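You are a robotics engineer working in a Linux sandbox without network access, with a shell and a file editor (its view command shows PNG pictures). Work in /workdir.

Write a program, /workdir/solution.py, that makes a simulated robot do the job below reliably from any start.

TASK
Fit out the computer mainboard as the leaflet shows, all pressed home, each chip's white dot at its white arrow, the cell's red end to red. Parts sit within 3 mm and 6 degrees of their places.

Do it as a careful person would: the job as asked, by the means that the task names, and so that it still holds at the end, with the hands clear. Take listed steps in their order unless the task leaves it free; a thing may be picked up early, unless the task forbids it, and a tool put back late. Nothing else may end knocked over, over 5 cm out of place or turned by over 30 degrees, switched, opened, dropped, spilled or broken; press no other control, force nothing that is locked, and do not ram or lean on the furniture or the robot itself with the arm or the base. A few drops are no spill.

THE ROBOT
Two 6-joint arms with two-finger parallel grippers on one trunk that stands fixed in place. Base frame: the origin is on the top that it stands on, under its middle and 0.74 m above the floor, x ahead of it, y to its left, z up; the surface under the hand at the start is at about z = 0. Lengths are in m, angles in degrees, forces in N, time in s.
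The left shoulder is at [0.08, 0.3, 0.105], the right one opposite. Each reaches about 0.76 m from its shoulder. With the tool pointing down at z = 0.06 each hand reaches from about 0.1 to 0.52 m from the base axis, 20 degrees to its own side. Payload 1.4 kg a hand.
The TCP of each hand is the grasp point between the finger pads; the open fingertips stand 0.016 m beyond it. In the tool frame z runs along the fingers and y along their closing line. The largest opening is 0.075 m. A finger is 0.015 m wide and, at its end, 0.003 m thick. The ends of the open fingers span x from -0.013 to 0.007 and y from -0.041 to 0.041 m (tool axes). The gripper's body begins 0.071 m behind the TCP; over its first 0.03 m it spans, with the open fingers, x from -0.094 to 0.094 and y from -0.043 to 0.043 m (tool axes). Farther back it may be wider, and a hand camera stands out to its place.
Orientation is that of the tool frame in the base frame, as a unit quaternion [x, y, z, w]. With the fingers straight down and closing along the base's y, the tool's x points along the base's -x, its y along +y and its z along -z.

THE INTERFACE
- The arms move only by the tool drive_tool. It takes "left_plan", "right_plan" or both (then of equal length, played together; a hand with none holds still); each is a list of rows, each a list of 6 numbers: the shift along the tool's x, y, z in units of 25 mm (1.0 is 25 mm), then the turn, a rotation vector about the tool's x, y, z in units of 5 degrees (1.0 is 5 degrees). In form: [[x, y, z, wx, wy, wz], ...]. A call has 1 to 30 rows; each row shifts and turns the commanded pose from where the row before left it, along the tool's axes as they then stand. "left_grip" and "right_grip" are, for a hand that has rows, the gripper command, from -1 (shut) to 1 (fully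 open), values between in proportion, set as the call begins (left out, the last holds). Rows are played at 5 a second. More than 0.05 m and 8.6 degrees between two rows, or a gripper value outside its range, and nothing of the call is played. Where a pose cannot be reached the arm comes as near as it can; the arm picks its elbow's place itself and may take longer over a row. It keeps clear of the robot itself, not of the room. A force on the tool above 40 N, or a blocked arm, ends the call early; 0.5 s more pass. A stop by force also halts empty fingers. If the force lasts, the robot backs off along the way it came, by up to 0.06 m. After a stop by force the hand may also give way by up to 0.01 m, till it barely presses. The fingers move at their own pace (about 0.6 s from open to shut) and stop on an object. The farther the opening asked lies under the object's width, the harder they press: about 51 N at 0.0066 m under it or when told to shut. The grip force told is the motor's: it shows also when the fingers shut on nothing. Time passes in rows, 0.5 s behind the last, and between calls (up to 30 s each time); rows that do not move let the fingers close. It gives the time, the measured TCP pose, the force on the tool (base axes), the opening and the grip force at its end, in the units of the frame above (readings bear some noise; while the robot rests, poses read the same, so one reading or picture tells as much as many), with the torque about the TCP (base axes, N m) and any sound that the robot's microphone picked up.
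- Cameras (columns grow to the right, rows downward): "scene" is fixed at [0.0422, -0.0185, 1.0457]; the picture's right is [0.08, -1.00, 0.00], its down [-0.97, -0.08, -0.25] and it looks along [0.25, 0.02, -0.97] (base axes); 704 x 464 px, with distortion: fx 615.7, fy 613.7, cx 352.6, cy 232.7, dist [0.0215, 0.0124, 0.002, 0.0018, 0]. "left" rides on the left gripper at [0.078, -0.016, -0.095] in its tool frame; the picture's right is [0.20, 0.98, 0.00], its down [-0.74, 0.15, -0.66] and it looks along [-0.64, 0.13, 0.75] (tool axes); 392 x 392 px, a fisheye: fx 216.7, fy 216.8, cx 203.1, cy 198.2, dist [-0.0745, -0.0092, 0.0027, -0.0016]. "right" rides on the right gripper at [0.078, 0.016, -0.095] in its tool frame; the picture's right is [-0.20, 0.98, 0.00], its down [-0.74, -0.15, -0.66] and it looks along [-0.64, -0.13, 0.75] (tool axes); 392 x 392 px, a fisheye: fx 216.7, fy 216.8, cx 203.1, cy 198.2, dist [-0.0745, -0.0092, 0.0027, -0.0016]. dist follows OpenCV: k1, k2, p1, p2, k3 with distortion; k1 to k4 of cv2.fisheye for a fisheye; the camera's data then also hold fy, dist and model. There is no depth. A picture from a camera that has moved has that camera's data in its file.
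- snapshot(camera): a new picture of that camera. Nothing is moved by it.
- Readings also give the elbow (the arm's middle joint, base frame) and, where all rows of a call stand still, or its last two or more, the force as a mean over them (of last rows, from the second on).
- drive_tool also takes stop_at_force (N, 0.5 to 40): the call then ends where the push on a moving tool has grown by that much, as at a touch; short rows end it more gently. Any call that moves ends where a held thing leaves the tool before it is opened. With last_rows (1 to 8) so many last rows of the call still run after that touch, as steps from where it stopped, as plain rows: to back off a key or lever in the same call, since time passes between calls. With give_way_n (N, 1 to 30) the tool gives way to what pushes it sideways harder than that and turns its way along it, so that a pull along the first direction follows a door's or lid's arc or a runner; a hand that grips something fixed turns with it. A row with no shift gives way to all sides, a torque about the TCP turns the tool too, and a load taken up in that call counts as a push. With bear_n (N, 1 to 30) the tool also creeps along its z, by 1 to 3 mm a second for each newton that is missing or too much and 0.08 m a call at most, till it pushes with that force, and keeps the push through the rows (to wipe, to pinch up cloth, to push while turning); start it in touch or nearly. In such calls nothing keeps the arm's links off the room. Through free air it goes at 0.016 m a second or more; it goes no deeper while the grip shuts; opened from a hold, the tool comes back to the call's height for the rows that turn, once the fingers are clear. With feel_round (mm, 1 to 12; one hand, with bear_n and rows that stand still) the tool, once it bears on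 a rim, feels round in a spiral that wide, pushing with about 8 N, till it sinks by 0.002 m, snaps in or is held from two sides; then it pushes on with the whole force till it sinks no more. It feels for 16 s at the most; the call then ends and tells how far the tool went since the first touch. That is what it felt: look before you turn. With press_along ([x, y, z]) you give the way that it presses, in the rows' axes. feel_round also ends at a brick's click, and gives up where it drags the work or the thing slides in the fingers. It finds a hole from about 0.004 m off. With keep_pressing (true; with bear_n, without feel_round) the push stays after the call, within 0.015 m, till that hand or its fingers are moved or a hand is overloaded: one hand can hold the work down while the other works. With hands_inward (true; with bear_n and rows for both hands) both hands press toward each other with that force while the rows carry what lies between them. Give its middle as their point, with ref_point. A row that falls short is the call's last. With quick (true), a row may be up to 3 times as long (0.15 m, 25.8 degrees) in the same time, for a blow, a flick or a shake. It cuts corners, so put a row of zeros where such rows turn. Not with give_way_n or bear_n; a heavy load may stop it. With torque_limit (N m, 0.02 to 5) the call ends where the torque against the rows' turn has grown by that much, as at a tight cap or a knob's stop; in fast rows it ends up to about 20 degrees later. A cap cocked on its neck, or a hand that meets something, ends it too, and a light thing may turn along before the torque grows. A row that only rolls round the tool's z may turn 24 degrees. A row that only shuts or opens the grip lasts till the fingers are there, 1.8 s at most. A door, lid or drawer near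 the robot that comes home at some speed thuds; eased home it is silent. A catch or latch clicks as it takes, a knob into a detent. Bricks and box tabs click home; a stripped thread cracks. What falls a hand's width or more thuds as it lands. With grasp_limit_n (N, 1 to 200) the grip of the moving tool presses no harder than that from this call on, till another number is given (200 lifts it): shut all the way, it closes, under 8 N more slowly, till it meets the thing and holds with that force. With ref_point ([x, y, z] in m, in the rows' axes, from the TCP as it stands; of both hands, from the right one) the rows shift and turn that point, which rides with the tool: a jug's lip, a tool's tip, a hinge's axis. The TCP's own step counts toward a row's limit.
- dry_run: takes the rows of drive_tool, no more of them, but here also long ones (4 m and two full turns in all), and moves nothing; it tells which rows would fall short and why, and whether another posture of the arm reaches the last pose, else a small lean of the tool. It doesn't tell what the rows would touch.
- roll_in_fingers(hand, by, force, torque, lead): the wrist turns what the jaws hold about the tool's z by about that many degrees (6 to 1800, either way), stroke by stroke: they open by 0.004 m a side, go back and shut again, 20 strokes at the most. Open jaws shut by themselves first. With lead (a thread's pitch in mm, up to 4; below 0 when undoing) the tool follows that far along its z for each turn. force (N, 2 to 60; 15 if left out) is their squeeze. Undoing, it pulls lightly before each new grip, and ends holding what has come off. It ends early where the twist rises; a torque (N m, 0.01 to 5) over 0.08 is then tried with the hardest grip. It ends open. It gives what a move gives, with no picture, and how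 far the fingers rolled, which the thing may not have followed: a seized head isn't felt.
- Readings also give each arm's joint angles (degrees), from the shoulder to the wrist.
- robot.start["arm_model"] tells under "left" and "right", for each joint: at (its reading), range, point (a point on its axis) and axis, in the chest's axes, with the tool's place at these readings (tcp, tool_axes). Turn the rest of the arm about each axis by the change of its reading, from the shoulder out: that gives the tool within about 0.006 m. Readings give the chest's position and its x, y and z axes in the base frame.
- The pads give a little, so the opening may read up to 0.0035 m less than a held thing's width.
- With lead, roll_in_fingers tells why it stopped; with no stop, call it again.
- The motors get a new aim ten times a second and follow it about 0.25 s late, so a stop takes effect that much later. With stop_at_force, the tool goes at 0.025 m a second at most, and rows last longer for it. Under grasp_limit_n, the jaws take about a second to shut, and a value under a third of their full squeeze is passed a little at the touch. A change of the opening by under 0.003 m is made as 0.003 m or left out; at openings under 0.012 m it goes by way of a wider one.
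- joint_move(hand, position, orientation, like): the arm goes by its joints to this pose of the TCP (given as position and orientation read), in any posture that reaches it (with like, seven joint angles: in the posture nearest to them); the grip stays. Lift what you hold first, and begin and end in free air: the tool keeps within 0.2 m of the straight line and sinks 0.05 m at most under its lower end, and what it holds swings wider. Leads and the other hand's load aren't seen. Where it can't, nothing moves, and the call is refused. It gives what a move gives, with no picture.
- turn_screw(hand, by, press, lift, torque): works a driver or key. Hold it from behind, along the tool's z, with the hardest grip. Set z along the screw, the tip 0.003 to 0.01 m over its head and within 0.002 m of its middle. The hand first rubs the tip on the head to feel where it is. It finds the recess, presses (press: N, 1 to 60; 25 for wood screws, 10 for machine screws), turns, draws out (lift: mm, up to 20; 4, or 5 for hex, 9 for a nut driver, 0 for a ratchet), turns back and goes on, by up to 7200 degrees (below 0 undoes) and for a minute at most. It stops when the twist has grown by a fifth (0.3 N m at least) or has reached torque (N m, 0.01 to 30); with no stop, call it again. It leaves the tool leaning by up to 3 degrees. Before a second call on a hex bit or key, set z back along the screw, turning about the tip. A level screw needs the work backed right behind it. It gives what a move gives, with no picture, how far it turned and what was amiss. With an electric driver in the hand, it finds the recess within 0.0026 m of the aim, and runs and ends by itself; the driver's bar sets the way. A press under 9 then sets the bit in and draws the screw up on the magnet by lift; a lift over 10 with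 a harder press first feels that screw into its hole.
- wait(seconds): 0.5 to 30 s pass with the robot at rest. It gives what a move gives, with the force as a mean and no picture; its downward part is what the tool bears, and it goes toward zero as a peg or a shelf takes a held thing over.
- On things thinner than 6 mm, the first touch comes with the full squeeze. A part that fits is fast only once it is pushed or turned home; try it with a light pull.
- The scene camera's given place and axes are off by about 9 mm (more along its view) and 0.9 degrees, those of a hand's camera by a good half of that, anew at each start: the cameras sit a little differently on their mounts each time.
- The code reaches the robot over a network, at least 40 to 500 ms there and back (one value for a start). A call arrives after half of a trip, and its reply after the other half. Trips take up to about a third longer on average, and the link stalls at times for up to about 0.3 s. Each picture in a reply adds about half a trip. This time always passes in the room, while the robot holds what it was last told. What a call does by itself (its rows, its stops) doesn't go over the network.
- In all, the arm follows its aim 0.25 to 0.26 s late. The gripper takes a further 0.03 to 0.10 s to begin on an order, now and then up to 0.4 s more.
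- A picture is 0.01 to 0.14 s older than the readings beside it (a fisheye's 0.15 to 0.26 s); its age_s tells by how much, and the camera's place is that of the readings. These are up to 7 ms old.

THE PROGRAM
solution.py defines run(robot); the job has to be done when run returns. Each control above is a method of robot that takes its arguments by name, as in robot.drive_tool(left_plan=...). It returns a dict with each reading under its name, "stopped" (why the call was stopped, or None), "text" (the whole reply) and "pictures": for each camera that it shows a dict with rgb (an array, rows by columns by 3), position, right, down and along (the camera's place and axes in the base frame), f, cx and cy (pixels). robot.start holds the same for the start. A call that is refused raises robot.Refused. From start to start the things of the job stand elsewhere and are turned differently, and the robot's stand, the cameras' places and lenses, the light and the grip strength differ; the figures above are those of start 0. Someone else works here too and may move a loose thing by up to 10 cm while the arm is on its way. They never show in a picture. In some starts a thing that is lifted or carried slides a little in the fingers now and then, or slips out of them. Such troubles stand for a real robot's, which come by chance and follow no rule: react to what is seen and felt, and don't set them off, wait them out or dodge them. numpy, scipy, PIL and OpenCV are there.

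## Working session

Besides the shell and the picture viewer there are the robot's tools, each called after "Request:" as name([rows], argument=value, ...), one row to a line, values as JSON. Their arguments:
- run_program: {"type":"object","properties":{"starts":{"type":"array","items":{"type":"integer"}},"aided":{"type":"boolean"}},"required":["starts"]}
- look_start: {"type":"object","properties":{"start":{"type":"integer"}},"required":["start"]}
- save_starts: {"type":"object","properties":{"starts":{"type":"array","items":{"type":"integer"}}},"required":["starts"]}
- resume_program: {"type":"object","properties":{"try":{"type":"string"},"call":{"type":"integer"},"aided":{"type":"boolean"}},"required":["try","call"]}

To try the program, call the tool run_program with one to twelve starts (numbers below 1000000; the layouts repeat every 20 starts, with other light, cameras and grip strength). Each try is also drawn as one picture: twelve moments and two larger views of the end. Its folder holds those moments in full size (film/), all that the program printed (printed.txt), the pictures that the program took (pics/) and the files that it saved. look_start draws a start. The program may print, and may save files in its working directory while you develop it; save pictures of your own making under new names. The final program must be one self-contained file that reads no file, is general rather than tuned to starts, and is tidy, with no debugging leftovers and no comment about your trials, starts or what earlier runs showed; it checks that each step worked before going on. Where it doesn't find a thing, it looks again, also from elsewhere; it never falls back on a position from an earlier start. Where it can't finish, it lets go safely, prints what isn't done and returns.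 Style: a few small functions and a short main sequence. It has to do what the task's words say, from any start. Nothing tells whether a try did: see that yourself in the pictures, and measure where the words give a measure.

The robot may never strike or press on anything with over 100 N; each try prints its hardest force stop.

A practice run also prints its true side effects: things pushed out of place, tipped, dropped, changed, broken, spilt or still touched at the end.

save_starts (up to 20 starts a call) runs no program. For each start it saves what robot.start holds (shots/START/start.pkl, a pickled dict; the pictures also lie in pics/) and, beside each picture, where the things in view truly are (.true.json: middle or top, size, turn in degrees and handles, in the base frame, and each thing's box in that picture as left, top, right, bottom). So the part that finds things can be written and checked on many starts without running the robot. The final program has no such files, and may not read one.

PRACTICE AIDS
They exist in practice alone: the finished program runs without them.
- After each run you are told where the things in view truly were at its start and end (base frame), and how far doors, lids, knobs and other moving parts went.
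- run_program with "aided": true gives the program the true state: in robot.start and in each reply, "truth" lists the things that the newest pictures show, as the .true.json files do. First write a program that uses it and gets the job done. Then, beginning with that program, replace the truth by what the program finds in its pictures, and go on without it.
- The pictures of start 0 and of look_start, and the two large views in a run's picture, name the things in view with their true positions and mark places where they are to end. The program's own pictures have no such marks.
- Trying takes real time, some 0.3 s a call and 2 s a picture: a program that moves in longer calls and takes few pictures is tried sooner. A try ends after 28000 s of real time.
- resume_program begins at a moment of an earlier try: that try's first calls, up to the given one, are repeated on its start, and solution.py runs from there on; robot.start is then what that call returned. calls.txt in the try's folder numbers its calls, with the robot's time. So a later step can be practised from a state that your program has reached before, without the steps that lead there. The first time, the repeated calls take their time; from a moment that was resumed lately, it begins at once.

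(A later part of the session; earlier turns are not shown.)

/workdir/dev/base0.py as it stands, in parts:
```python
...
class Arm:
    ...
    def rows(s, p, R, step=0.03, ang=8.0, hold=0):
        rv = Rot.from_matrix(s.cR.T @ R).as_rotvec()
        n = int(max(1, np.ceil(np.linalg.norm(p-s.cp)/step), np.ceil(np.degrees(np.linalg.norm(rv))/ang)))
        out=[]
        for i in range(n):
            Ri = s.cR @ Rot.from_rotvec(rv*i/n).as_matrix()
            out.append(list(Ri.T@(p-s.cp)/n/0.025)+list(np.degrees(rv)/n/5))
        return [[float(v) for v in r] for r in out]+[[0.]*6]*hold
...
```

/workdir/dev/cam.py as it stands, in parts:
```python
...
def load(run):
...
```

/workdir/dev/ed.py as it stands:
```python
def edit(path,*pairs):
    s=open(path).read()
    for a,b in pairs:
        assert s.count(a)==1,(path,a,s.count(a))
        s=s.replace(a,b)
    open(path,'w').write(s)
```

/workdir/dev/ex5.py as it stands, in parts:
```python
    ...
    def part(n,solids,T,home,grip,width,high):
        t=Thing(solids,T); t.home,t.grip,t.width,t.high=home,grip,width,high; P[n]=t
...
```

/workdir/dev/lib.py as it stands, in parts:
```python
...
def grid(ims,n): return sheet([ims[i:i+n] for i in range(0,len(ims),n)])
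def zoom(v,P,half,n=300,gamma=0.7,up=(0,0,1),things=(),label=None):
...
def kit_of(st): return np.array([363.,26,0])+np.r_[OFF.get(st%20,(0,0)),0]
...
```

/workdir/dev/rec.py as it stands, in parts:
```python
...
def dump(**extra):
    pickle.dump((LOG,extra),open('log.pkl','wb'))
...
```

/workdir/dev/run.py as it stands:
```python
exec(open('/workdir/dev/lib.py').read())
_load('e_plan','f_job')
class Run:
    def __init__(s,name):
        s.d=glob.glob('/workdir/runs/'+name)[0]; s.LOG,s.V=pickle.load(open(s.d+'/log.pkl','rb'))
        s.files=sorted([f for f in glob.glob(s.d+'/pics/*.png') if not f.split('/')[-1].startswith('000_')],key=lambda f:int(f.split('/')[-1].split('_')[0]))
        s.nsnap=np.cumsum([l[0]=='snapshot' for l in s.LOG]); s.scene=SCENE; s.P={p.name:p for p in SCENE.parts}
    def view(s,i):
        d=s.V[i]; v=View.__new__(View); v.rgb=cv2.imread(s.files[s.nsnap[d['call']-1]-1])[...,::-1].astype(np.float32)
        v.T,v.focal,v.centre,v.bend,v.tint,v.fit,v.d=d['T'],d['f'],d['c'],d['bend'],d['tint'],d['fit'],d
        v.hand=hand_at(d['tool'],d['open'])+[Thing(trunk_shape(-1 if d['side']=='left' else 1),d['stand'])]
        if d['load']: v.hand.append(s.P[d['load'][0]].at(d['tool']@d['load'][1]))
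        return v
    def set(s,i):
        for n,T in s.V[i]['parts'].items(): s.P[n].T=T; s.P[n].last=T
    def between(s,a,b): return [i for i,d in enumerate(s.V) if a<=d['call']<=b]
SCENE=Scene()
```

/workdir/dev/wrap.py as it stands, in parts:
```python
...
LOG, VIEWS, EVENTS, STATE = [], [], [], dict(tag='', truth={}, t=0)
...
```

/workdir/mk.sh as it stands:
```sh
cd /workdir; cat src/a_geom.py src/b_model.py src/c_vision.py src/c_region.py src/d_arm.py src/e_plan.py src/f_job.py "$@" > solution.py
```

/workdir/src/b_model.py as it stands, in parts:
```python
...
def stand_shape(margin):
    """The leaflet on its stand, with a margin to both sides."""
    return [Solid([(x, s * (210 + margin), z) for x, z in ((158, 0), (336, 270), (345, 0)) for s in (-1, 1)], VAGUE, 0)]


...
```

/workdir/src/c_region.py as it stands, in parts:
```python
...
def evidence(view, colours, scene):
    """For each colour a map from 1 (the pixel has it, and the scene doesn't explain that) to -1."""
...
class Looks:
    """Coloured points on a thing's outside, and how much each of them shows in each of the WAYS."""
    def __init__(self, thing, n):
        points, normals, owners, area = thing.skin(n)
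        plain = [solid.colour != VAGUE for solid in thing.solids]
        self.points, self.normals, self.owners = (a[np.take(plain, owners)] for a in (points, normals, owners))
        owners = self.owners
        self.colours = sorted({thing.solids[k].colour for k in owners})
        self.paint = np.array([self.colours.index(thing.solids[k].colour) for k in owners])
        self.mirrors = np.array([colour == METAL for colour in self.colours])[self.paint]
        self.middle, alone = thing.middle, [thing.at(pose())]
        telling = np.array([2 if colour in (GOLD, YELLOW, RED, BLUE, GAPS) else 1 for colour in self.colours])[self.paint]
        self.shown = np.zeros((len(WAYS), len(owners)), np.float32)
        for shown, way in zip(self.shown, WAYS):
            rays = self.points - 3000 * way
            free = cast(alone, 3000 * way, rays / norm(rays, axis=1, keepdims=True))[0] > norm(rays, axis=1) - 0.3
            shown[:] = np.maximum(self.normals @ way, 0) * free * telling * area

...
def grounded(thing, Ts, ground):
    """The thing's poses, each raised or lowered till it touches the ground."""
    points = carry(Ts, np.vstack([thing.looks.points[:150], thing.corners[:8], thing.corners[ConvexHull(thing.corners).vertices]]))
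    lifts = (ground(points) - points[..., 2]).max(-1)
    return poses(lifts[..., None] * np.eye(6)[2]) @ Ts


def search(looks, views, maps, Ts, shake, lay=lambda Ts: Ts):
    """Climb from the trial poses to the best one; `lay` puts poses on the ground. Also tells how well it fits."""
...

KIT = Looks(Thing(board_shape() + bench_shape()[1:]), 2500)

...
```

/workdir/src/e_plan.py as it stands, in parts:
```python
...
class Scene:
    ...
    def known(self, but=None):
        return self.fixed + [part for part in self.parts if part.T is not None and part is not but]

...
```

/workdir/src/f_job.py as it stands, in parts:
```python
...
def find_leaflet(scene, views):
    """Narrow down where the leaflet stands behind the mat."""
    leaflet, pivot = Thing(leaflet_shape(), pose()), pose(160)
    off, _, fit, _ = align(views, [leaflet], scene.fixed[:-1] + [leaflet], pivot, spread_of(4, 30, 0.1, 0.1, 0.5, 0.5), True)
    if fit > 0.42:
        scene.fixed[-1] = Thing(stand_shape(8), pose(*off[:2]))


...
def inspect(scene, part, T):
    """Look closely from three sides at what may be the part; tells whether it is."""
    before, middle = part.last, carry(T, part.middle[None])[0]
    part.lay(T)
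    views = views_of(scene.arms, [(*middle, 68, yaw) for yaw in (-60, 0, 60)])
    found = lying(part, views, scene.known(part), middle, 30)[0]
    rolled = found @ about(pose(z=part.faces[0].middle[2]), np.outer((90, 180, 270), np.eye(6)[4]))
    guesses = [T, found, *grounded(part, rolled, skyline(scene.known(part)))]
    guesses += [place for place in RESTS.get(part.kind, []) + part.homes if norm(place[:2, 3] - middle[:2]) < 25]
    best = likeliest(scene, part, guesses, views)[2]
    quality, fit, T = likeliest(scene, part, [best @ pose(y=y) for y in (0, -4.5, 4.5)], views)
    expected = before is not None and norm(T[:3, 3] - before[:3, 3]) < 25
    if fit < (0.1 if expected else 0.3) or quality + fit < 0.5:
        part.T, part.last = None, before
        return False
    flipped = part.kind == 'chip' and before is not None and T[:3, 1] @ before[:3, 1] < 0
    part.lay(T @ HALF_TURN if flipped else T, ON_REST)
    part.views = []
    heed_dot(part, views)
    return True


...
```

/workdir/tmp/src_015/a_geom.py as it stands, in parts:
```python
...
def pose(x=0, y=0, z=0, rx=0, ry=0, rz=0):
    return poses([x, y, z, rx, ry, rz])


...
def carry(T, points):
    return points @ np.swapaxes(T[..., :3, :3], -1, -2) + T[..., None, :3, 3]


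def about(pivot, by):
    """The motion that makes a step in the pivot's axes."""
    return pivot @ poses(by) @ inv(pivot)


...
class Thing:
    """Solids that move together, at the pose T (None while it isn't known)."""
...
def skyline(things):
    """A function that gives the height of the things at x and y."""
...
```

```bash
cd /workdir && cat dev/fake.py | cut -c1-200; f=$(ls -t trace.txt tmp/*/trace.txt tmp/trace.txt 2>/dev/null | head -1); echo $f; grep -n "heat sink\|TROUBLE\|inspect\|leaflet" $f | cut -c1-170 | head -50
```

```text
# a crude stand-in: flat-colour pictures, ideal grips, snaps when near home
import sys,os,pickle,json
st=int(sys.argv[1]); TROUBLE=sys.argv[2:]; sys.argv=sys.argv[:1]
exec(open('/workdir/dev/tplan.py').read())
os.makedirs('/workdir/tmp/fake%d'%st,exist_ok=True); os.chdir('/workdir/tmp/fake%d'%st)
sys.path.insert(0,'/workdir'); import solution as S
rng=np.random.default_rng(st)
class Fake:
    class Refused(Exception): pass
    def __init__(s):
        s.start=pickle.load(open('/workdir/shots/%d/start.pkl'%st,'rb')); s.r=dict(s.start); s.pics=dict(s.start['pictures']); s.t=0
        s.arms={k:Arm(s,k,scene) for k in ('left','right')}; s.cmd={}
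        for k,a in s.arms.items(): a.stand=pose(*-kit_of(st)); a.errors[:6]=rng.normal(size=6)*[.7,.5,.5,1,1,1]; a.errors[18]=0; s.cmd[k]=a.chain(a.joints)[0]; a.mount=pose(*rng.normal(size=3)*2)@a.mo
        for k,rests in RESTS.items():
            for p,T in zip([p for p in scene.parts if p.kind==k],rests): p.lay(T@HALF_TURN if p.name=='left port chip' else T)
        for p in scene.parts[-2:]: p.lay(loose_pose(scene,p,st))
    def drop(s,p,T):
        F=min(FACES,key=lambda F:-F[2,:3]@T[2,:3]); T=T@about(pose(*p.middle),np.r_[0,0,0,np.degrees(np.cross(F[2,:3],T[2,:3]))])
        P=carry(T,np.vstack([p.looks.points,p.corners])); T[2,3]+=(skyline(scene.known(p))(P)-P[:,2]).max(); p.lay(T)
    def drive_tool(s,**kw):
        text=''
        for k,a in s.arms.items():
            if k+'_plan' not in kw: continue
            assert 1<=len(kw[k+'_plan'])<=30
            if k+'_grip' in kw:
                want=37.5*(kw[k+'_grip']+1); tip=(a.T@[0,0,TIP-2,1])[:3]
                if want<1 and not a.part:
                    a.opening=0
                    for p in scene.parts:
                        for f in p.faces:
                            if p.T is not None and norm(carry(p.T,np.array([f.middle]))[0]-tip)<7 and abs(p.T[:3,0 if f.yaw else 1]@a.T[:3,1])>.95: a.part,a.held,a.opening,p.T=p,inv(a.T)@p.T,f.width-1
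                elif want>1:
                    if a.part and want>a.opening:
                        p,a.part=a.part,None
                        if p.done: p.lay(p.seat)
                        else: s.drop(p,a.T@a.held)
                    if not a.part: a.opening=want
            for row in kw[k+'_plan']:
                assert norm(row[:3])<=2 and norm(row[3:])<=1.72,row
                s.cmd[k]=s.cmd[k]@poses(np.array(row)*[25,25,25,5,5,5]); q=a.solve(s.cmd[k],a.joints); s.t+=.2
                if not a.allows(q): print('FAKE out of reach',q); continue
                old=a.joints; a.joints=q
                if a.part:
                    for h in [h for p in scene.parts if p.name[-9:]==a.part.name[-9:] or p.kind==a.part.kind=='memory' for h in p.homes]:
                        if norm((a.T@a.held)[:2,3]-h[:2,3])<25 and (a.T@a.held)[2,3]<h[2,3]:
                            a.joints=old; e=step(h,a.T@a.held)
                            if not a.part.done and abs(e[:2]).max()<2 and abs(e[5])<5: a.part.done,a.part.seat,text=True,h,'heard: snap'
                            break
                if a.joints is q:
                    room=hand_room(a.T[None],a.opening+1,a.surroundings())[0]
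                    if room<-1.5: print('FAKE collision',len(S.LOG),k,a.T[:3,3],room)
            if a.part and 'slip' in TROUBLE and not a.part.done and len(kw[k+'_plan'])>8 and a.T[2,3]>70 and a.part.kind!='memory' and rng.random()<.15:
                print('FAKE slip',a.part.name); p,a.part,a.opening=a.part,None,0; s.drop(p,pose(*rng.normal(size=2)*15)@a.T@a.held@pose(rz=rng.normal()*30))
            if 'move' in TROUBLE and len(kw[k+'_plan'])>8 and rng.random()<.05:
                p=rng.choice([p for p in scene.parts if p.T is not None and not p.done and p.kind!='memory'] or [None])
                if p: print('FAKE move',p.name); s.drop(p,pose(*rng.uniform(-40,40,2))@p.T@pose(rz=rng.normal()*30))
            T=a.chain(a.joints)[0]; s.r[k+'_position']=T[:3,3]/1000; s.r[k+'_orientation']=Rotation.from_matrix(T[:3,:3]).as_quat(); s.r[k+'_joint angles']=np.insert(a.joints,2,0); s.r[k+'_opening']=a
        s.t+=.5
        return dict(s.r,stopped=None,text=text,time=s.t)
    def dry_run(s,**k): return {'text':''}
    def snapshot(s,camera):
        a=s.arms[camera]; v=a.put(View(s.pics[camera])); g=np.dstack(np.meshgrid(np.arange(392.),np.arange(392.)))
        things=scene.known()+v.hand; im=0
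        for d in ((-.25,-.25),(.25,.25)):
            c=cast(things,v.T[:3,3],v.rays(g+d).reshape(-1,3))[1]; im=im+np.nan_to_num(c,nan=110).reshape(392,392,3)/2
        im=cv2.GaussianBlur(im,(0,0),.6)+rng.normal(size=im.shape)*2
        return dict(s.r,text='',time=s.t,pictures={camera:dict(s.pics[camera],rgb=np.clip(im,0,255).astype(np.uint8))})
S.run(Fake()); print('FAKE not home:',[p.name for p in scene.parts if not p.done])
tmp/fake5/trace.txt
18:[46 57s]  leaflet 0.07/56 (0.0 0.0 0.0 yaw -0 tilt 0)
37:[46 57s]   lying heat sink (-178.2 -333.2 9.3 yaw 16 tilt 179) q 0.63 cpu 0.9
363:[389 427s]  inspect True 0.54/613 (-5.0 -364.0 23.2 yaw -152 tilt 13)
385:[414 458s] ===== heat sink
389:[423 470s]   lying heat sink (-178.1 -335.5 9.2 yaw 17 tilt 179) q 0.68 cpu 0.5
398:[423 470s]  inspect True 1.00/230 (-176.2 -335.1 9.1 yaw 16 tilt 90)
399:[428 470s] PLAN heat sink right from (-184.8 -337.6 9.1 yaw 16 tilt 90) to (-113.5 -75.3 32.9 yaw -178 tilt 12) w 57 slant 38/40 yaw 2 tip -14.1 cpu 1.1
411:[445 498s] ===== heat sink
415:[451 508s]   lying heat sink (-116.0 -76.1 23.2 yaw 2 tilt 1) q 0.71 cpu 0.5
424:[451 508s]  inspect True 0.65/1119 (-115.9 -75.5 23.1 yaw 2 tilt 1)
425:[457 508s] PLAN heat sink right from (-116.1 -75.5 32.1 yaw 2 tilt 1) to (48.0 30.0 51.0 yaw -0 tilt 0) w 19 slant 1/0 yaw 90 tip -10.0 cpu 0.2
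587:[594 715s] TROUBLE it does not go into its socket
588:[594 715s] ===== heat sink
592:[600 726s]   lying heat sink (-114.9 -77.2 23.9 yaw 3 tilt 8) q 0.71 cpu 0.4
601:[600 726s]  inspect True 0.65/1120 (-115.8 -75.6 23.0 yaw 2 tilt 1)
602:[605 726s] PLAN heat sink right from (-116.0 -75.6 32.0 yaw 2 tilt 1) to (48.0 30.0 51.0 yaw -0 tilt 0) w 19 slant 1/0 yaw 90 tip -10.0 cpu 0.2
764:[742 933s] TROUBLE it does not go into its socket
765:[742 933s] ===== heat sink
769:[748 944s]   lying heat sink (-114.4 -77.2 23.9 yaw 2 tilt 9) q 0.71 cpu 0.4
778:[748 944s]  inspect True 0.66/1120 (-115.7 -75.7 23.1 yaw 2 tilt 1)
779:[749 944s] PLAN heat sink right from (-115.9 -75.7 32.1 yaw 2 tilt 1) to (48.0 30.0 51.0 yaw -0 tilt 0) w 19 slant 1/0 yaw 90 tip -10.0 cpu 0.2
941:[886 1151s] TROUBLE it does not go into its socket
942:[886 1151s] ===== heat sink
946:[892 1163s]   lying heat sink (-114.4 -77.2 23.9 yaw 2 tilt 9) q 0.71 cpu 0.4
955:[892 1163s]  inspect True 0.65/1119 (-115.6 -75.8 23.1 yaw 2 tilt 1)
956:[894 1163s] PLAN heat sink right from (-115.8 -75.8 32.0 yaw 2 tilt 1) to (48.0 30.0 51.0 yaw -0 tilt 0) w 19 slant 1/0 yaw 90 tip -10.0 cpu 0.2
1118:[1031 1370s] TROUBLE it does not go into its socket
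1119:[1031 1370s] ===== heat sink
1123:[1037 1381s]   lying heat sink (-114.5 -77.2 23.9 yaw 3 tilt 9) q 0.71 cpu 0.4
1132:[1037 1381s]  inspect True 0.65/1120 (-115.5 -75.8 23.1 yaw 2 tilt 1)
1133:[1039 1381s] PLAN heat sink right from (-115.7 -75.8 32.1 yaw 2 tilt 1) to (48.0 30.0 51.0 yaw -0 tilt 0) w 19 slant 4/4 yaw 90 tip -10.0 cpu 0.2
1286:[1176 1558s] TROUBLE it does not go into its socket
1287:[1176 1558s] ===== heat sink
1291:[1182 1570s]   lying heat sink (-114.3 -76.6 23.9 yaw 3 tilt 9) q 0.71 cpu 0.4
1300:[1182 1570s]  inspect True 0.66/1122 (-115.4 -75.9 23.1 yaw 2 tilt 1)
1301:[1187 1570s] PLAN heat sink right from (-115.6 -75.9 32.1 yaw 2 tilt 1) to (48.0 30.0 51.0 yaw -0 tilt 0) w 19 slant 8/8 yaw 90 tip -10.0 cpu 0.2
1453:[1324 1745s] TROUBLE it does not go into its socket
1454:[1324 1745s] ===== heat sink
1458:[1330 1757s]   lying heat sink (-116.2 -75.9 23.2 yaw -177 tilt 1) q 0.70 cpu 0.4
1467:[1330 1757s]  inspect True 0.65/1115 (-115.5 -76.3 23.0 yaw 2 tilt 1)
1468:[1333 1757s] PLAN heat sink right from (-115.6 -76.3 32.0 yaw 2 tilt 1) to (48.0 30.0 51.0 yaw -0 tilt 0) w 52 slant 5/4 yaw -0 tip -7.5 cpu 0.1
1630:[1470 1965s] TROUBLE it does not go into its socket
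1631:[1470 1965s] ===== heat sink
1635:[1476 1973s]   lying heat sink (-116.8 -74.8 23.4 yaw -178 tilt 4) q 0.70 cpu 0.4
1644:[1476 1973s]  inspect True 0.65/1115 (-115.7 -76.3 23.0 yaw 2 tilt 1)
1645:[1479 1973s] PLAN heat sink right from (-115.8 -76.3 32.0 yaw 2 tilt 1) to (48.0 30.0 51.0 yaw -0 tilt 0) w 57 slant 1/0 yaw -0 tip -17.0 cpu 0.1
```

```bash
cd /workdir && sed -i 's/for h in \[h for p in scene.parts if p.name\[-9:\]==a.part.name\[-9:\] or p.kind==a.part.kind==.memory. for h in p.homes\]:/for h in sorted([h for p in scene.parts if p.name[-9:]==a.part.name[-9:] or p.kind==a.part.kind=="memory" for h in p.homes],key=lambda h:norm(step(h,a.T@a.held))):/' dev/fake.py && cat > tmp/t41.py <<'E'
exec(open('dev/run.py').read())
ims=[]
for run,n,name in [a.split(':') for a in sys.argv[1:]]:
    R=Run(run); n=int(n); p=R.P[name]; ii=R.between(n-12,n)[-3:]; R.set(ii[-1]); views=[R.view(i) for i in ii]; views_of=lambda *a: views
    m0=measured
    def measured(scene,part,T,views):
        r=m0(scene,part,T,views); print('  q %.2f fit %.2f'%r[:2],carry(r[2],part.middle[None])[0],'tilt %.0f'%np.degrees(np.arccos(r[2][2,2]))); return r
    T=p.T; print(run,n,inspect(SCENE,p,T)); measured=m0
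    o=kit_of(int(run.split('start')[1])); print([(np.array(t['centre'])*1000-o,t['tilt']) for k in range(n-4,n+1) for t in R.LOG[k][2].get('truth') or [] if name in t['name']][:1])
    mid=carry(T,p.middle[None])[0]
    ims+=[zoom(v,mid,45,300,things=[p] if p.T is not None else []) for v in views]
cv2.imwrite('tmp/a.png',grid(ims,3))
E
python tmp/t41.py "014_start21:576:heat sink" "014_start27:587:heat sink" "015_start45:547:heat sink" 2>&1 | cut -c1-150
cat > tmp/t40.py <<'E'
exec(open('dev/run.py').read())
RE=[-210,-198,-218,-186,-221,-254,-210,-200,-210,-233,-209,-210,-245,-210,-210,-210,-203,-210,-220,-166]; wide=SCENE.fixed[-1]; out=[]
for d in sorted(glob.glob('runs/01[2-5]_*')):
    R=Run(d[5:]); st=int(d.split('start')[1]); SCENE.fixed[-1]=wide; find_leaflet(SCENE,[R.view(i) for i in range(4,13)])
    out.append((st,'wide' if SCENE.fixed[-1] is wide else round(SCENE.fixed[-1].T[1,3]-210-RE[st%20])))
print(out)
E
python tmp/t40.py
```

```text
  q -0.02 fit 0.17 [ 155.31 -257.49   18.26] tilt 24
  q 0.00 fit 0.00 [ 177.05 -273.24  278.92] tilt 90
  q 0.00 fit 0.00 [ 178.09 -274.91  278.43] tilt 178
  q 0.00 fit 0.00 [ 179.28 -276.5   279.22] tilt 90
  q 0.00 fit 0.00 [ 178.24 -274.84  277.98] tilt 2
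  q -0.05 fit 0.15 [ 155.09 -257.27   18.6 ] tilt 24
  q 0.04 fit 0.20 [ 158.53 -262.13   17.11] tilt 25
  q -0.20 fit 0.13 [ 152.95 -254.35   20.74] tilt 23
014_start21 576 False
[(array([ 167., -267.,   16.]), 15)]
  q 0.36 fit 0.40 [ 166.72 -324.24   11.1 ] tilt 106
  q 0.44 fit 0.44 [ 169.98 -323.19   10.67] tilt 130
  q 0.19 fit 0.47 [ 167.41 -323.62    7.  ] tilt 140
  q 0.04 fit 0.47 [ 167.13 -322.95   10.29] tilt 50
  q -0.32 fit 0.35 [ 163.65 -323.33   12.49] tilt 41
  q 0.44 fit 0.29 [ 170.02 -323.29   11.76] tilt 130
  q 0.43 fit 0.40 [ 170.32 -320.75   10.4 ] tilt 130
  q 0.35 fit 0.43 [ 169.71 -326.07   10.52] tilt 130
014_start27 587 True
[(array([ 162., -322.,   10.]), 90)]
  q 0.00 fit 0.02 [ 184.41 -244.17   17.32] tilt 141
  q 0.00 fit 0.00 [ 154.4  -230.26  277.88] tilt 23
  q 0.00 fit 0.00 [ 153.25 -232.57  278.85] tilt 67
  q 0.00 fit 0.00 [ 153.46 -231.5   280.47] tilt 157
  q 0.00 fit 0.00 [ 154.61 -229.19  280.22] tilt 113
  q 0.00 fit 0.00 [ 154.4  -230.26  277.88] tilt 23
  q 0.00 fit 0.00 [ 158.48 -232.09  278.31] tilt 23
  q 0.00 fit 0.00 [ 150.31 -228.43  277.45] tilt 23
015_start45 547 False
[(array([-176., -335.,   10.]), 90)]
[(0, 0), (1, 0), (12, 0), (13, 1), (2, 1), (3, 1), (5, 0), (7, 0), (10, 0), (11, 0), (15, 0), (16, 0), (17, 0), (19, 1), (6, 0), (8, 0), (20, 0), (21, 1), (22, 1), (23, 2), (24, 1), (25, 'wide'), (27, 0), (29, -1), (32, 1), (33, 0), (34, 0), (38, 0), (40, 0), (42, 1), (43, 1), (45, 0), (47, 0), (48, 0), (52, -1), (53, 1), (54, 0), (57, 0), (58, 0), (59, 0)]
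```

View /workdir/tmp/a.png

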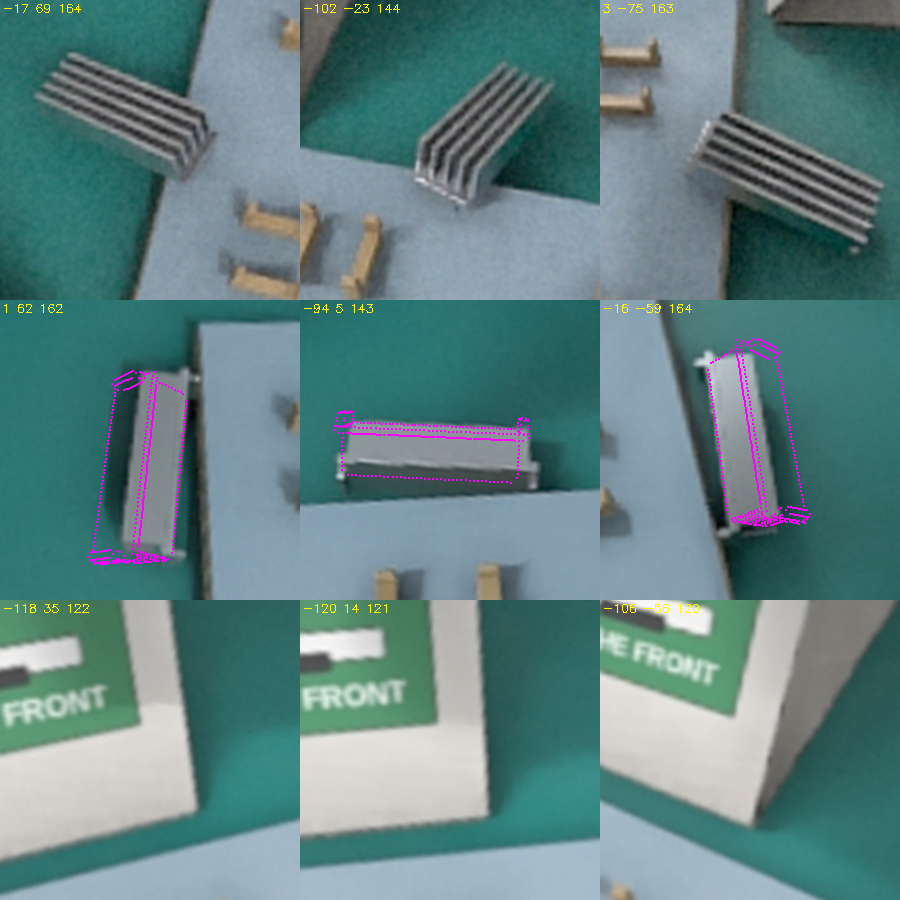

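```bash
cd /workdir && cat > tmp/e1.py <<'E'
exec(open('dev/ed.py').read())
edit('src/f_job.py',
('''    if fit > 0.42:
        scene.fixed[-1] = Thing(stand_shape(8), pose(*off[:2]))
''','''    scene.fixed[-1] = Thing(stand_shape(8 if fit > 0.42 else 30), pose(*off[:2]))
'''),
('''    rolled = found @ about(pose(z=part.faces[0].middle[2]), np.outer((90, 180, 270), np.eye(6)[4]))
    guesses = [T, found, *grounded(part, rolled, skyline(scene.known(part)))]
''','''    guesses = [T, found, *rolled_flat(part, found, views, scene.known(part))]
'''))
edit('src/c_region.py',
('''KIT = Looks(''','''def rolled_flat(thing, T, views, scene):
    """A thing's likeliest poses near T, one on each of its four long faces."""
    ground, maps = skyline(scene), [evidence(view, thing.looks.colours, scene) for view in views]
    rolls = np.outer(np.degrees(np.arctan2(T[2, 0], T[2, 2])) + [0, 90, 180, 270], np.eye(6)[4])
    return [search(thing.looks, views, maps, rolled[None], [4, 4, 0, 0, 0, 4], lambda Ts: grounded(thing, Ts, ground))[0]
            for rolled in T @ about(pose(*thing.middle), rolls)]


KIT = Looks('''))
E
python tmp/e1.py; cat > tmp/t22.py <<'E'
# replay all inspections with the present code; python tmp/t22.py OUT RUNS...
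exec(open('/workdir/dev/run.py').read())
import re
KEY={'chip':('chip','crystal'),'memory':('memory',),'fuse':('fuse',),'cell':('cell',),'can':('modulator',),'sink':('heat sink',)}
RE=[-210,-198,-218,-186,-221,-254,-210,-200,-210,-233,-209,-210,-245,-210,-210,-210,-203,-210,-220,-166]; RX=[-7,-2,0,4,4,6,-6,1,-7,3,-6,-6,-3,-6,-7,-7,-6,-7,0,-1]
out=[]; m0=measured
def measured(scene,part,T,views):
    r=m0(scene,part,T,views); rec.append(r); return r
for d in sorted(sum([glob.glob('runs/'+a+'*') for a in sys.argv[2:]],[])):
    R=Run(d[5:]); name=''; st=int(d.split('start')[1]); o=kit_of(st); SCENE.fixed[-1]=Thing(stand_shape(8),pose(RX[st%20],RE[st%20]+210))
    for l in open(d+'/trace.txt'):
        m=re.search(r'===== (.*)',l)
        if m: name=m.group(1)
        if ' inspect ' in l:
            n=int(l.split()[0][1:]); ii=R.between(n-12,n)[-3:]; p=R.P[name]
            tr=[t for k in range(n-4,n+1) for t in R.LOG[k][2].get('truth') or [] if any(k in t['name'] for k in KEY[p.kind])]
            if not tr or not ii: continue
            R.set(ii[-1]); views=[R.view(i) for i in ii]; T=p.T
            if T is None: continue
            mid=carry(T,p.middle[None])[0]; t=min(tr,key=lambda t:norm(np.array(t['centre'])*1000-o-mid)); c=np.array(t['centre'])*1000-o
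            if norm(mid-c)>40: continue
            views_of=lambda *a: views; SCENE.arms=[]; t0=time.process_time(); rec=[]
            ok=inspect(SCENE,p,T); X=p.T
            E=lambda X:(norm(carry(X,p.middle[None])[0]-c),np.degrees(np.arccos(X[2,2])))
            e,tl=E(X) if ok else (99,-1); out.append((d[5:],n,name,t['tilt'],e,tl,[(*r[:2],*E(r[2])) for r in rec]))
            if e>1.8 or (abs(tl-t['tilt'])>8 and p.kind not in('cell','fuse')):
                print(d[5:].ljust(11),n,name,'was',l.split()[3],'now',ok,'err %.1f tilt %.0f true %d cpu %.1f'%(e,tl,t['tilt'],time.process_time()-t0),flush=True)
pickle.dump(out,open(sys.argv[1],'wb')); print(len(out))
E
export OMP_NUM_THREADS=1; (python tmp/t22.py tmp/i1.pkl 012 014 & python tmp/t22.py tmp/i2.pkl 013 015; wait) 2>&1 | cut -c1-150 | tail -30
```

```text
012_start2  137 clock crystal was True now False err 99.0 tilt -1 true 0 cpu 2.2
012_start2  149 clock crystal was False now False err 99.0 tilt -1 true 0 cpu 2.2
012_start2  157 clock crystal was False now False err 99.0 tilt -1 true 0 cpu 2.3
012_start2  188 clock crystal was False now False err 99.0 tilt -1 true 0 cpu 2.2
012_start2  206 clock crystal was False now False err 99.0 tilt -1 true 0 cpu 2.2
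012_start2  927 clock crystal was False now False err 99.0 tilt -1 true 0 cpu 2.5
012_start2  939 clock crystal was True now False err 99.0 tilt -1 true 0 cpu 2.5
012_start2  962 clock crystal was False now False err 99.0 tilt -1 true 0 cpu 2.6
012_start2  970 clock crystal was True now False err 99.0 tilt -1 true 0 cpu 2.6
012_start3  458 memory module 3 was False now False err 99.0 tilt -1 true 9 cpu 3.1
012_start3  466 memory module 3 was False now True err 38.8 tilt 11 true 9 cpu 3.1
015_start48 612 heat sink was True now True err 1.2 tilt 100 true 90 cpu 2.2
012_start3  917 memory module 3 was False now False err 99.0 tilt -1 true 9 cpu 2.5
012_start5  263 clock crystal was True now False err 99.0 tilt -1 true 26 cpu 2.3
012_start5  295 clock crystal was True now True err 2.4 tilt 178 true 180 cpu 2.1
012_start5  685 memory module 4 was False now False err 99.0 tilt -1 true 9 cpu 1.9
012_start5  899 heat sink was True now True err 2.0 tilt 90 true 90 cpu 1.7
012_start5  991 memory module 1 was False now True err 2.3 tilt 10 true 9 cpu 2.1
012_start5  1025 memory module 1 was False now False err 99.0 tilt -1 true 9 cpu 2.0
012_start5  1075 memory module 2 was False now True err 2.5 tilt 10 true 9 cpu 2.0
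69
012_start7  418 system chip was False now False err 99.0 tilt -1 true 0 cpu 1.8
012_start7  448 system chip was False now False err 99.0 tilt -1 true 0 cpu 1.7
012_start7  626 letters chip was True now True err 1.9 tilt 169 true 180 cpu 1.9
014_start22 1015 fuse was True now True err 2.2 tilt 0 true 11 cpu 2.4
014_start22 1071 modulator was True now True err 2.0 tilt 13 true 13 cpu 2.4
014_start25 620 heat sink was True now True err 1.8 tilt 91 true 90 cpu 2.0
014_start32 653 heat sink was True now True err 3.5 tilt 90 true 90 cpu 1.6
014_start32 672 heat sink was True now True err 3.4 tilt 91 true 90 cpu 1.6
133
```

```bash
cd /workdir && sed -i 's/if name in t\[.name.\]\]\[:1\])/if name[:6] in t["name"] and norm(np.array(t["centre"])*1000-o-T[:3,3])<45][:1])/; s/45,300,things/45,260,things/; s/grid(ims,3)/grid(ims,6)/' tmp/t41.py && python tmp/t41.py "012_start2:137:clock crystal" "012_start7:418:system chip" "012_start3:458:memory module 3" "012_start5:263:clock crystal" "012_start5:685:memory module 4" "014_start32:653:heat sink" 2>&1 | cut -c1-120 | awk '/^  q/{n++; if(n<=6) print; next}{n=0; print}'
```

```text
  q -0.17 fit 0.17 [-114.05  240.3    33.84] tilt 7
  q 0.22 fit 0.16 [-108.79  236.42   35.27] tilt 121
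  q -0.27 fit 0.15 [-112.69  237.5    32.82] tilt 0
  q -0.10 fit 0.33 [-109.08  238.05   35.01] tilt 90
  q 0.09 fit 0.01 [-113.14  239.9    32.82] tilt 180
  q 0.07 fit 0.06 [-117.42  234.89   35.01] tilt 90
012_start2 137 False
[]
  q -0.45 fit 0.16 [-108.36  227.4    32.84] tilt 180
  q -0.16 fit 0.08 [-113.36  239.77   43.38] tilt 123
  q -0.42 fit 0.18 [-117.39  233.56   40.28] tilt 26
  q -0.41 fit 0.06 [-116.    236.81   43.52] tilt 90
  q -0.15 fit 0.04 [-115.51  238.43   40.24] tilt 155
  q -0.26 fit 0.14 [-118.47  239.21   43.22] tilt 89
012_start7 418 False
[]
  q -0.80 fit 0.03 [-119.1  -269.56   60.09] tilt 94
  q -0.01 fit 0.13 [ -85.55 -254.81   36.6 ] tilt 29
  q -0.25 fit 0.30 [ -86.82 -255.69   37.55] tilt 17
  q -0.68 fit 0.18 [ -89.72 -258.33   29.86] tilt 91
  q -0.31 fit 0.44 [ -84.3  -255.04   37.07] tilt 164
  q -0.69 fit 0.22 [ -75.4  -255.58   29.94] tilt 91
012_start3 458 False
[(array([-120., -255.,   24.]), 9)]
  q -0.36 fit 0.02 [ 47.84 -30.26  32.89] tilt 0
  q 0.29 fit 0.24 [ 54.43 -30.45  36.55] tilt 171
  q 0.05 fit 0.18 [ 52.22 -30.69  36.21] tilt 3
  q 0.21 fit 0.23 [ 48.24 -32.05  38.43] tilt 90
  q 0.26 fit 0.25 [ 54.35 -30.47  36.24] tilt 177
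  q 0.15 fit 0.12 [ 53.93 -28.88  38.43] tilt 90
012_start5 263 False
[(array([ 54., -30.,  34.]), 26)]
  q -0.59 fit 0.15 [  -0.12 -230.43   29.42] tilt 167
  q -0.47 fit 0.30 [  -3.79 -241.28   29.99] tilt 171
  q -0.43 fit 0.27 [  -5.02 -242.24   29.15] tilt 3
  q -0.68 fit 0.11 [   5.51 -243.13   22.22] tilt 90
  q -0.39 fit 0.36 [  -4.02 -250.24   31.12] tilt 172
  q -0.72 fit 0.26 [   4.4  -255.39   23.05] tilt 90
012_start5 685 False
[(array([ -42., -255.,   24.]), 9)]
  q 0.47 fit 0.51 [  82.83 -399.62   10.05] tilt 174
  q 0.58 fit 0.49 [  82.45 -399.2    11.24] tilt 171
  q -0.63 fit 0.08 [  86.5  -396.98   22.93] tilt 0
  q 0.72 fit 0.70 [  81.6  -401.62    9.92] tilt 90
  q 0.53 fit 0.47 [  83.06 -399.63    9.76] tilt 179
  q 0.23 fit 0.81 [  85.28 -402.46    9.88] tilt 90
014_start32 653 True
[(array([  85., -401.,   10.]), 90)]
```

View /workdir/tmp/a.png

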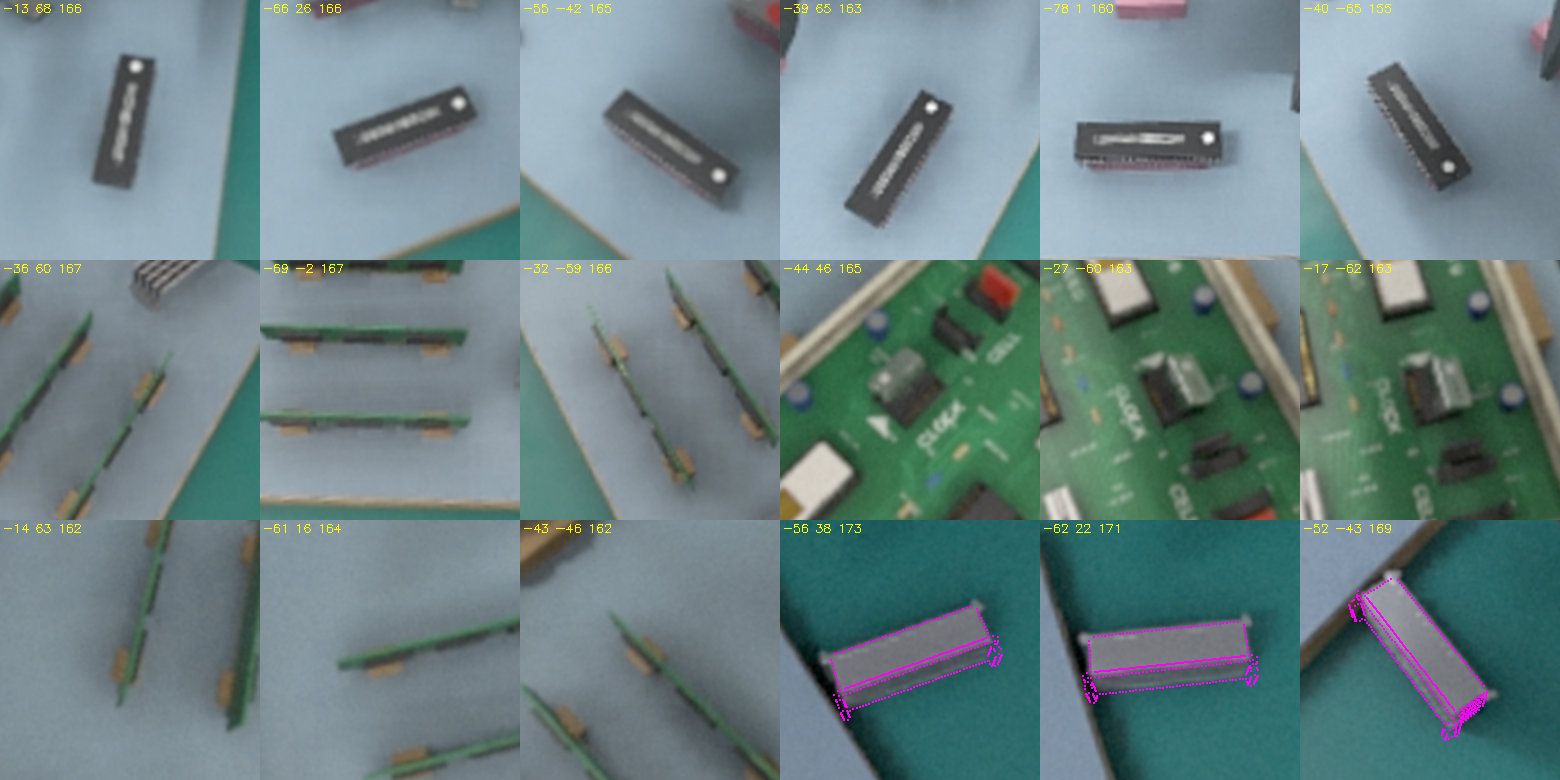

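```bash
cd /workdir && sed -i 's/self.mirrors = np.array(\[colour == METAL for colour in self.colours\])/self.mirrors = np.array([colour in (METAL, GAPS) for colour in self.colours])/' src/c_region.py && export OMP_NUM_THREADS=1; python tmp/t41.py "012_start3:458:memory module 3" "012_start5:685:memory module 4" "012_start5:1025:memory module 1" 2>&1 | cut -c1-120 | awk '/^  q/{n++; if(n>6) print; next}{n=0; print}';  (python tmp/t22.py tmp/i1.pkl 012 014 & python tmp/t22.py tmp/i2.pkl 013 015; wait) 2>&1 | cut -c1-150 | grep "sink\|modulator"; cat > tmp/t36.py <<'E'
import pickle,numpy as np
np.set_printoptions(precision=2,suppress=True,linewidth=180)
out=[o for o in pickle.load(open('tmp/i1.pkl','rb'))+pickle.load(open('tmp/i2.pkl','rb')) if o[2] in('heat sink','modulator')]; print(len(out))
for w in (1,2,3,4):
    bad=[];marg=[]
    for d,n,name,tt,e,tl,r in out:
        r=np.array(r); s=(r[:,0]+w*r[:,1])*3/(1+w)+0.08*np.cos(np.radians(r[:,3])); good=(r[:,2]<2.2)&(abs(r[:,3]-tt)<11); wrong=(r[:,2]>2.8)|(abs(r[:,3]-tt)>15)
        if good.any() and wrong.any():
            m=s[good].max()-s[wrong].max(); marg.append(m)
            if m<0.1: bad.append((d[1:3]+'_'+d[9:],n,name[0],round(float(m),2)))
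    print(w,len(marg),np.percentile(marg,[5,10,25,50]),bad)
E
python tmp/t36.py
```

```text
  q -0.29 fit 0.70 [-120.74 -255.84   24.05] tilt 6
  q -0.28 fit 0.70 [-120.63 -255.83   23.86] tilt 7
  q -0.29 fit 0.70 [-120.63 -256.04   23.88] tilt 7
  q -0.28 fit 0.69 [-120.62 -255.61   23.78] tilt 7
012_start3 458 False
[(array([-120., -255.,   24.]), 9)]
  q -0.40 fit 0.33 [  -3.97 -250.49   30.78] tilt 172
  q -0.39 fit 0.32 [  -3.93 -252.42   30.96] tilt 172
  q -0.44 fit 0.33 [  -3.98 -247.75   30.64] tilt 172
012_start5 685 False
[(array([ -42., -255.,   24.]), 9)]
  q -0.43 fit 0.39 [ -43.44 -244.1    30.65] tilt 167
  q -0.41 fit 0.45 [ -43.61 -246.45   31.15] tilt 168
  q -0.46 fit 0.36 [ -43.29 -239.07   30.18] tilt 167
012_start5 1025 False
[(array([ -81., -255.,   24.]), 9)]
013_start15 579 heat sink was True now True err 2.0 tilt 1 true 0 cpu 2.4
012_start1  849 heat sink was False now True err 2.1 tilt 83 true 68 cpu 3.0
012_start1  857 heat sink was False now True err 2.4 tilt 91 true 68 cpu 2.7
013_start17 756 modulator was False now True err 3.5 tilt 97 true 90 cpu 2.5
012_start12 909 heat sink was True now True err 2.1 tilt 16 true 19 cpu 2.5
015_start48 612 heat sink was True now True err 2.5 tilt 77 true 90 cpu 3.2
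012_start5  899 heat sink was True now True err 2.0 tilt 90 true 90 cpu 3.0
014_start22 1071 modulator was True now True err 2.0 tilt 13 true 13 cpu 3.4
014_start25 620 heat sink was True now True err 1.9 tilt 91 true 90 cpu 3.2
143
1 141 [0.12 0.16 0.31 0.64] [('12_12', 909, 'h', 0.05), ('12_2', 845, 'h', 0.08), ('14_32', 653, 'h', 0.1), ('14_32', 783, 'h', 0.06), ('13_17', 756, 'm', -0.03), ('13_8', 635, 'h', 0.02)]
2 141 [0.17 0.21 0.34 0.64] [('12_12', 909, 'h', 0.08), ('12_2', 845, 'h', 0.1), ('13_17', 608, 'm', 0.07), ('13_17', 756, 'm', -0.07)]
3 141 [0.19 0.22 0.36 0.67] [('13_17', 608, 'm', 0.03), ('13_17', 756, 'm', -0.09)]
4 141 [0.19 0.22 0.36 0.67] [('13_17', 608, 'm', 0.0), ('13_17', 756, 'm', -0.1)]
```

```bash
cd /workdir && cat > tmp/t42.py <<'E'
import pickle,numpy as np
out=pickle.load(open('tmp/i1.pkl','rb'))+pickle.load(open('tmp/i2.pkl','rb')); rows=[]
for d,n,name,tt,e,tl,r in out:
    r=np.array(r)[-3:]; b=r[np.argmax(r[:,0]+2*r[:,1]+0.08*np.cos(np.radians(r[:,3])))]
    if b[0]+2*b[1]<1.3: rows.append((b[0]+2*b[1],'%s %d %s q %.2f fit %.2f err %.1f tilt %.0f/%d %s'%(d[1:3]+'_'+d[9:],n,name[:8],*b,tt,'ACC' if e<99 else '')))
for s,t in sorted(rows): print('%.2f'%s,t)
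E
python tmp/t42.py
```

```text
-0.52 12_7 418 system c q -0.52 fit 0.00 err 4.4 tilt 0/0 
-0.18 12_2 149 clock cr q -0.18 fit 0.00 err 5.9 tilt 0/0 
0.09 12_2 939 clock cr q -0.36 fit 0.23 err 8.6 tilt 4/0 
0.19 12_7 448 system c q -0.35 fit 0.27 err 13.7 tilt 89/0 
0.22 12_2 927 clock cr q 0.16 fit 0.03 err 23.7 tilt 116/0 
0.25 12_5 685 memory m q -0.40 fit 0.33 err 8.2 tilt 172/9 
0.40 12_2 962 clock cr q 0.13 fit 0.13 err 14.9 tilt 90/0 
0.48 12_5 1025 memory m q -0.41 fit 0.45 err 11.3 tilt 168/9 
0.52 12_2 188 clock cr q 0.10 fit 0.21 err 11.4 tilt 90/0 
0.58 12_2 137 clock cr q -0.14 fit 0.36 err 16.2 tilt 90/0 
0.68 12_5 263 clock cr q 0.29 fit 0.20 err 2.6 tilt 171/26 
0.68 12_2 206 clock cr q -0.32 fit 0.50 err 0.9 tilt 0/0 
0.79 12_5 295 clock cr q 0.36 fit 0.22 err 2.4 tilt 178/180 ACC
0.87 12_2 970 clock cr q -0.58 fit 0.73 err 3.3 tilt 14/0 
0.89 14_27 617 heat sin q 0.59 fit 0.15 err 0.6 tilt 90/90 ACC
0.92 12_2 157 clock cr q -0.07 fit 0.49 err 8.6 tilt 6/0 
0.93 13_17 608 modulato q 0.30 fit 0.31 err 0.6 tilt 94/90 ACC
0.95 13_17 624 modulato q 0.30 fit 0.32 err 1.1 tilt 98/90 ACC
0.96 13_17 925 modulato q 0.26 fit 0.35 err 1.3 tilt 90/90 ACC
0.97 13_17 756 modulato q 0.22 fit 0.38 err 3.5 tilt 97/90 ACC
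0.98 13_17 780 modulato q 0.27 fit 0.35 err 1.0 tilt 91/90 ACC
1.02 13_17 616 modulato q 0.28 fit 0.37 err 0.6 tilt 96/90 ACC
1.10 12_7 647 letters  q 0.42 fit 0.34 err 1.5 tilt 176/180 ACC
1.12 12_7 626 letters  q 0.28 fit 0.42 err 1.9 tilt 169/180 ACC
1.13 12_3 458 memory m q -0.28 fit 0.70 err 1.1 tilt 7/9 
1.20 12_3 917 memory m q -0.21 fit 0.71 err 1.1 tilt 7/9 
1.23 14_23 615 modulato q 0.39 fit 0.42 err 0.4 tilt 88/90 ACC
1.24 14_22 380 right po q -0.06 fit 0.65 err 1.0 tilt 1/0 ACC
1.24 13_19 685 heat sin q 0.60 fit 0.32 err 1.0 tilt 90/90 ACC
1.25 12_5 1075 memory m q -0.14 fit 0.70 err 2.5 tilt 10/9 ACC
1.25 12_1 279 sound ch q 0.47 fit 0.39 err 0.2 tilt 180/180 ACC
1.27 12_12 985 memory m q -0.10 fit 0.68 err 1.9 tilt 8/9 ACC
1.28 15_43 550 modulato q 0.35 fit 0.47 err 1.0 tilt 90/90 ACC
1.30 12_5 1099 memory m q -0.24 fit 0.77 err 1.3 tilt 10/9 ACC
```

```bash
cd /workdir && python - <<'E'
exec(open('dev/ed.py').read())
edit('src/f_job.py',("or quality + fit < 0.5:","or quality + fit < (0.3 if fit > 0.6 else 0.5):"))
E
sh mk.sh dev/wrap.py && export OMP_NUM_THREADS=1 && ( (python dev/fake.py 5 2>&1 | tail -4 | cut -c1-200) & (python dev/fake.py 1 slip move 2>&1 | tail -22 | cut -c1-120); wait)
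```

```text
heat sink: the fingers missed it [675]
Not fitted: heat sink
calls 676 looks 169 time 818 cpu 183 dry 64
FAKE not home: ['heat sink']
FAKE collision 717 right [ 161.47 -236.07   26.55] -5.381929735963893
FAKE collision 717 right [ 161.47 -236.07   26.55] -5.381929735963893
FAKE collision 717 right [ 161.47 -236.07   26.55] -5.381929735963893
FAKE collision 717 right [ 161.47 -236.07   26.55] -5.381929735963893
FAKE collision 718 right [ 161.47 -236.07   26.55] -5.376958987083935
FAKE collision 718 right [ 161.47 -236.07   26.55] -5.376958987083935
FAKE collision 718 right [ 161.47 -236.07   26.55] -5.376958987083935
FAKE collision 719 right [ 161.45 -236.11   56.55] -10.292413862306375
FAKE collision 719 right [ 161.45 -236.11   56.55] -10.292413862306375
FAKE collision 719 right [ 161.45 -236.11   56.55] -10.292413862306375
FAKE collision 720 right [ 161.45 -236.12   71.55] -5.64644737787304
FAKE collision 720 right [ 161.45 -236.12   71.55] -5.64644737787304
FAKE collision 720 right [ 161.45 -236.12   71.55] -5.64644737787304
heat sink: the fingers missed it [721]
FAKE collision 721 right [ 161.45 -236.12   71.55] -5.64644737787304
FAKE collision 721 right [ 148.92 -258.47   79.09] -9.362101820464522
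FAKE collision 721 right [ 136.38 -280.84   86.64] -5.205119692526477
FAKE collision 721 right [ 123.82 -303.24   94.18] -6.45055687030723
FAKE collision 721 right [ 111.23 -325.67  101.73] -7.924876668609613
Not fitted: heat sink
calls 722 looks 178 time 872 cpu 252 dry 93
FAKE not home: ['heat sink']
```

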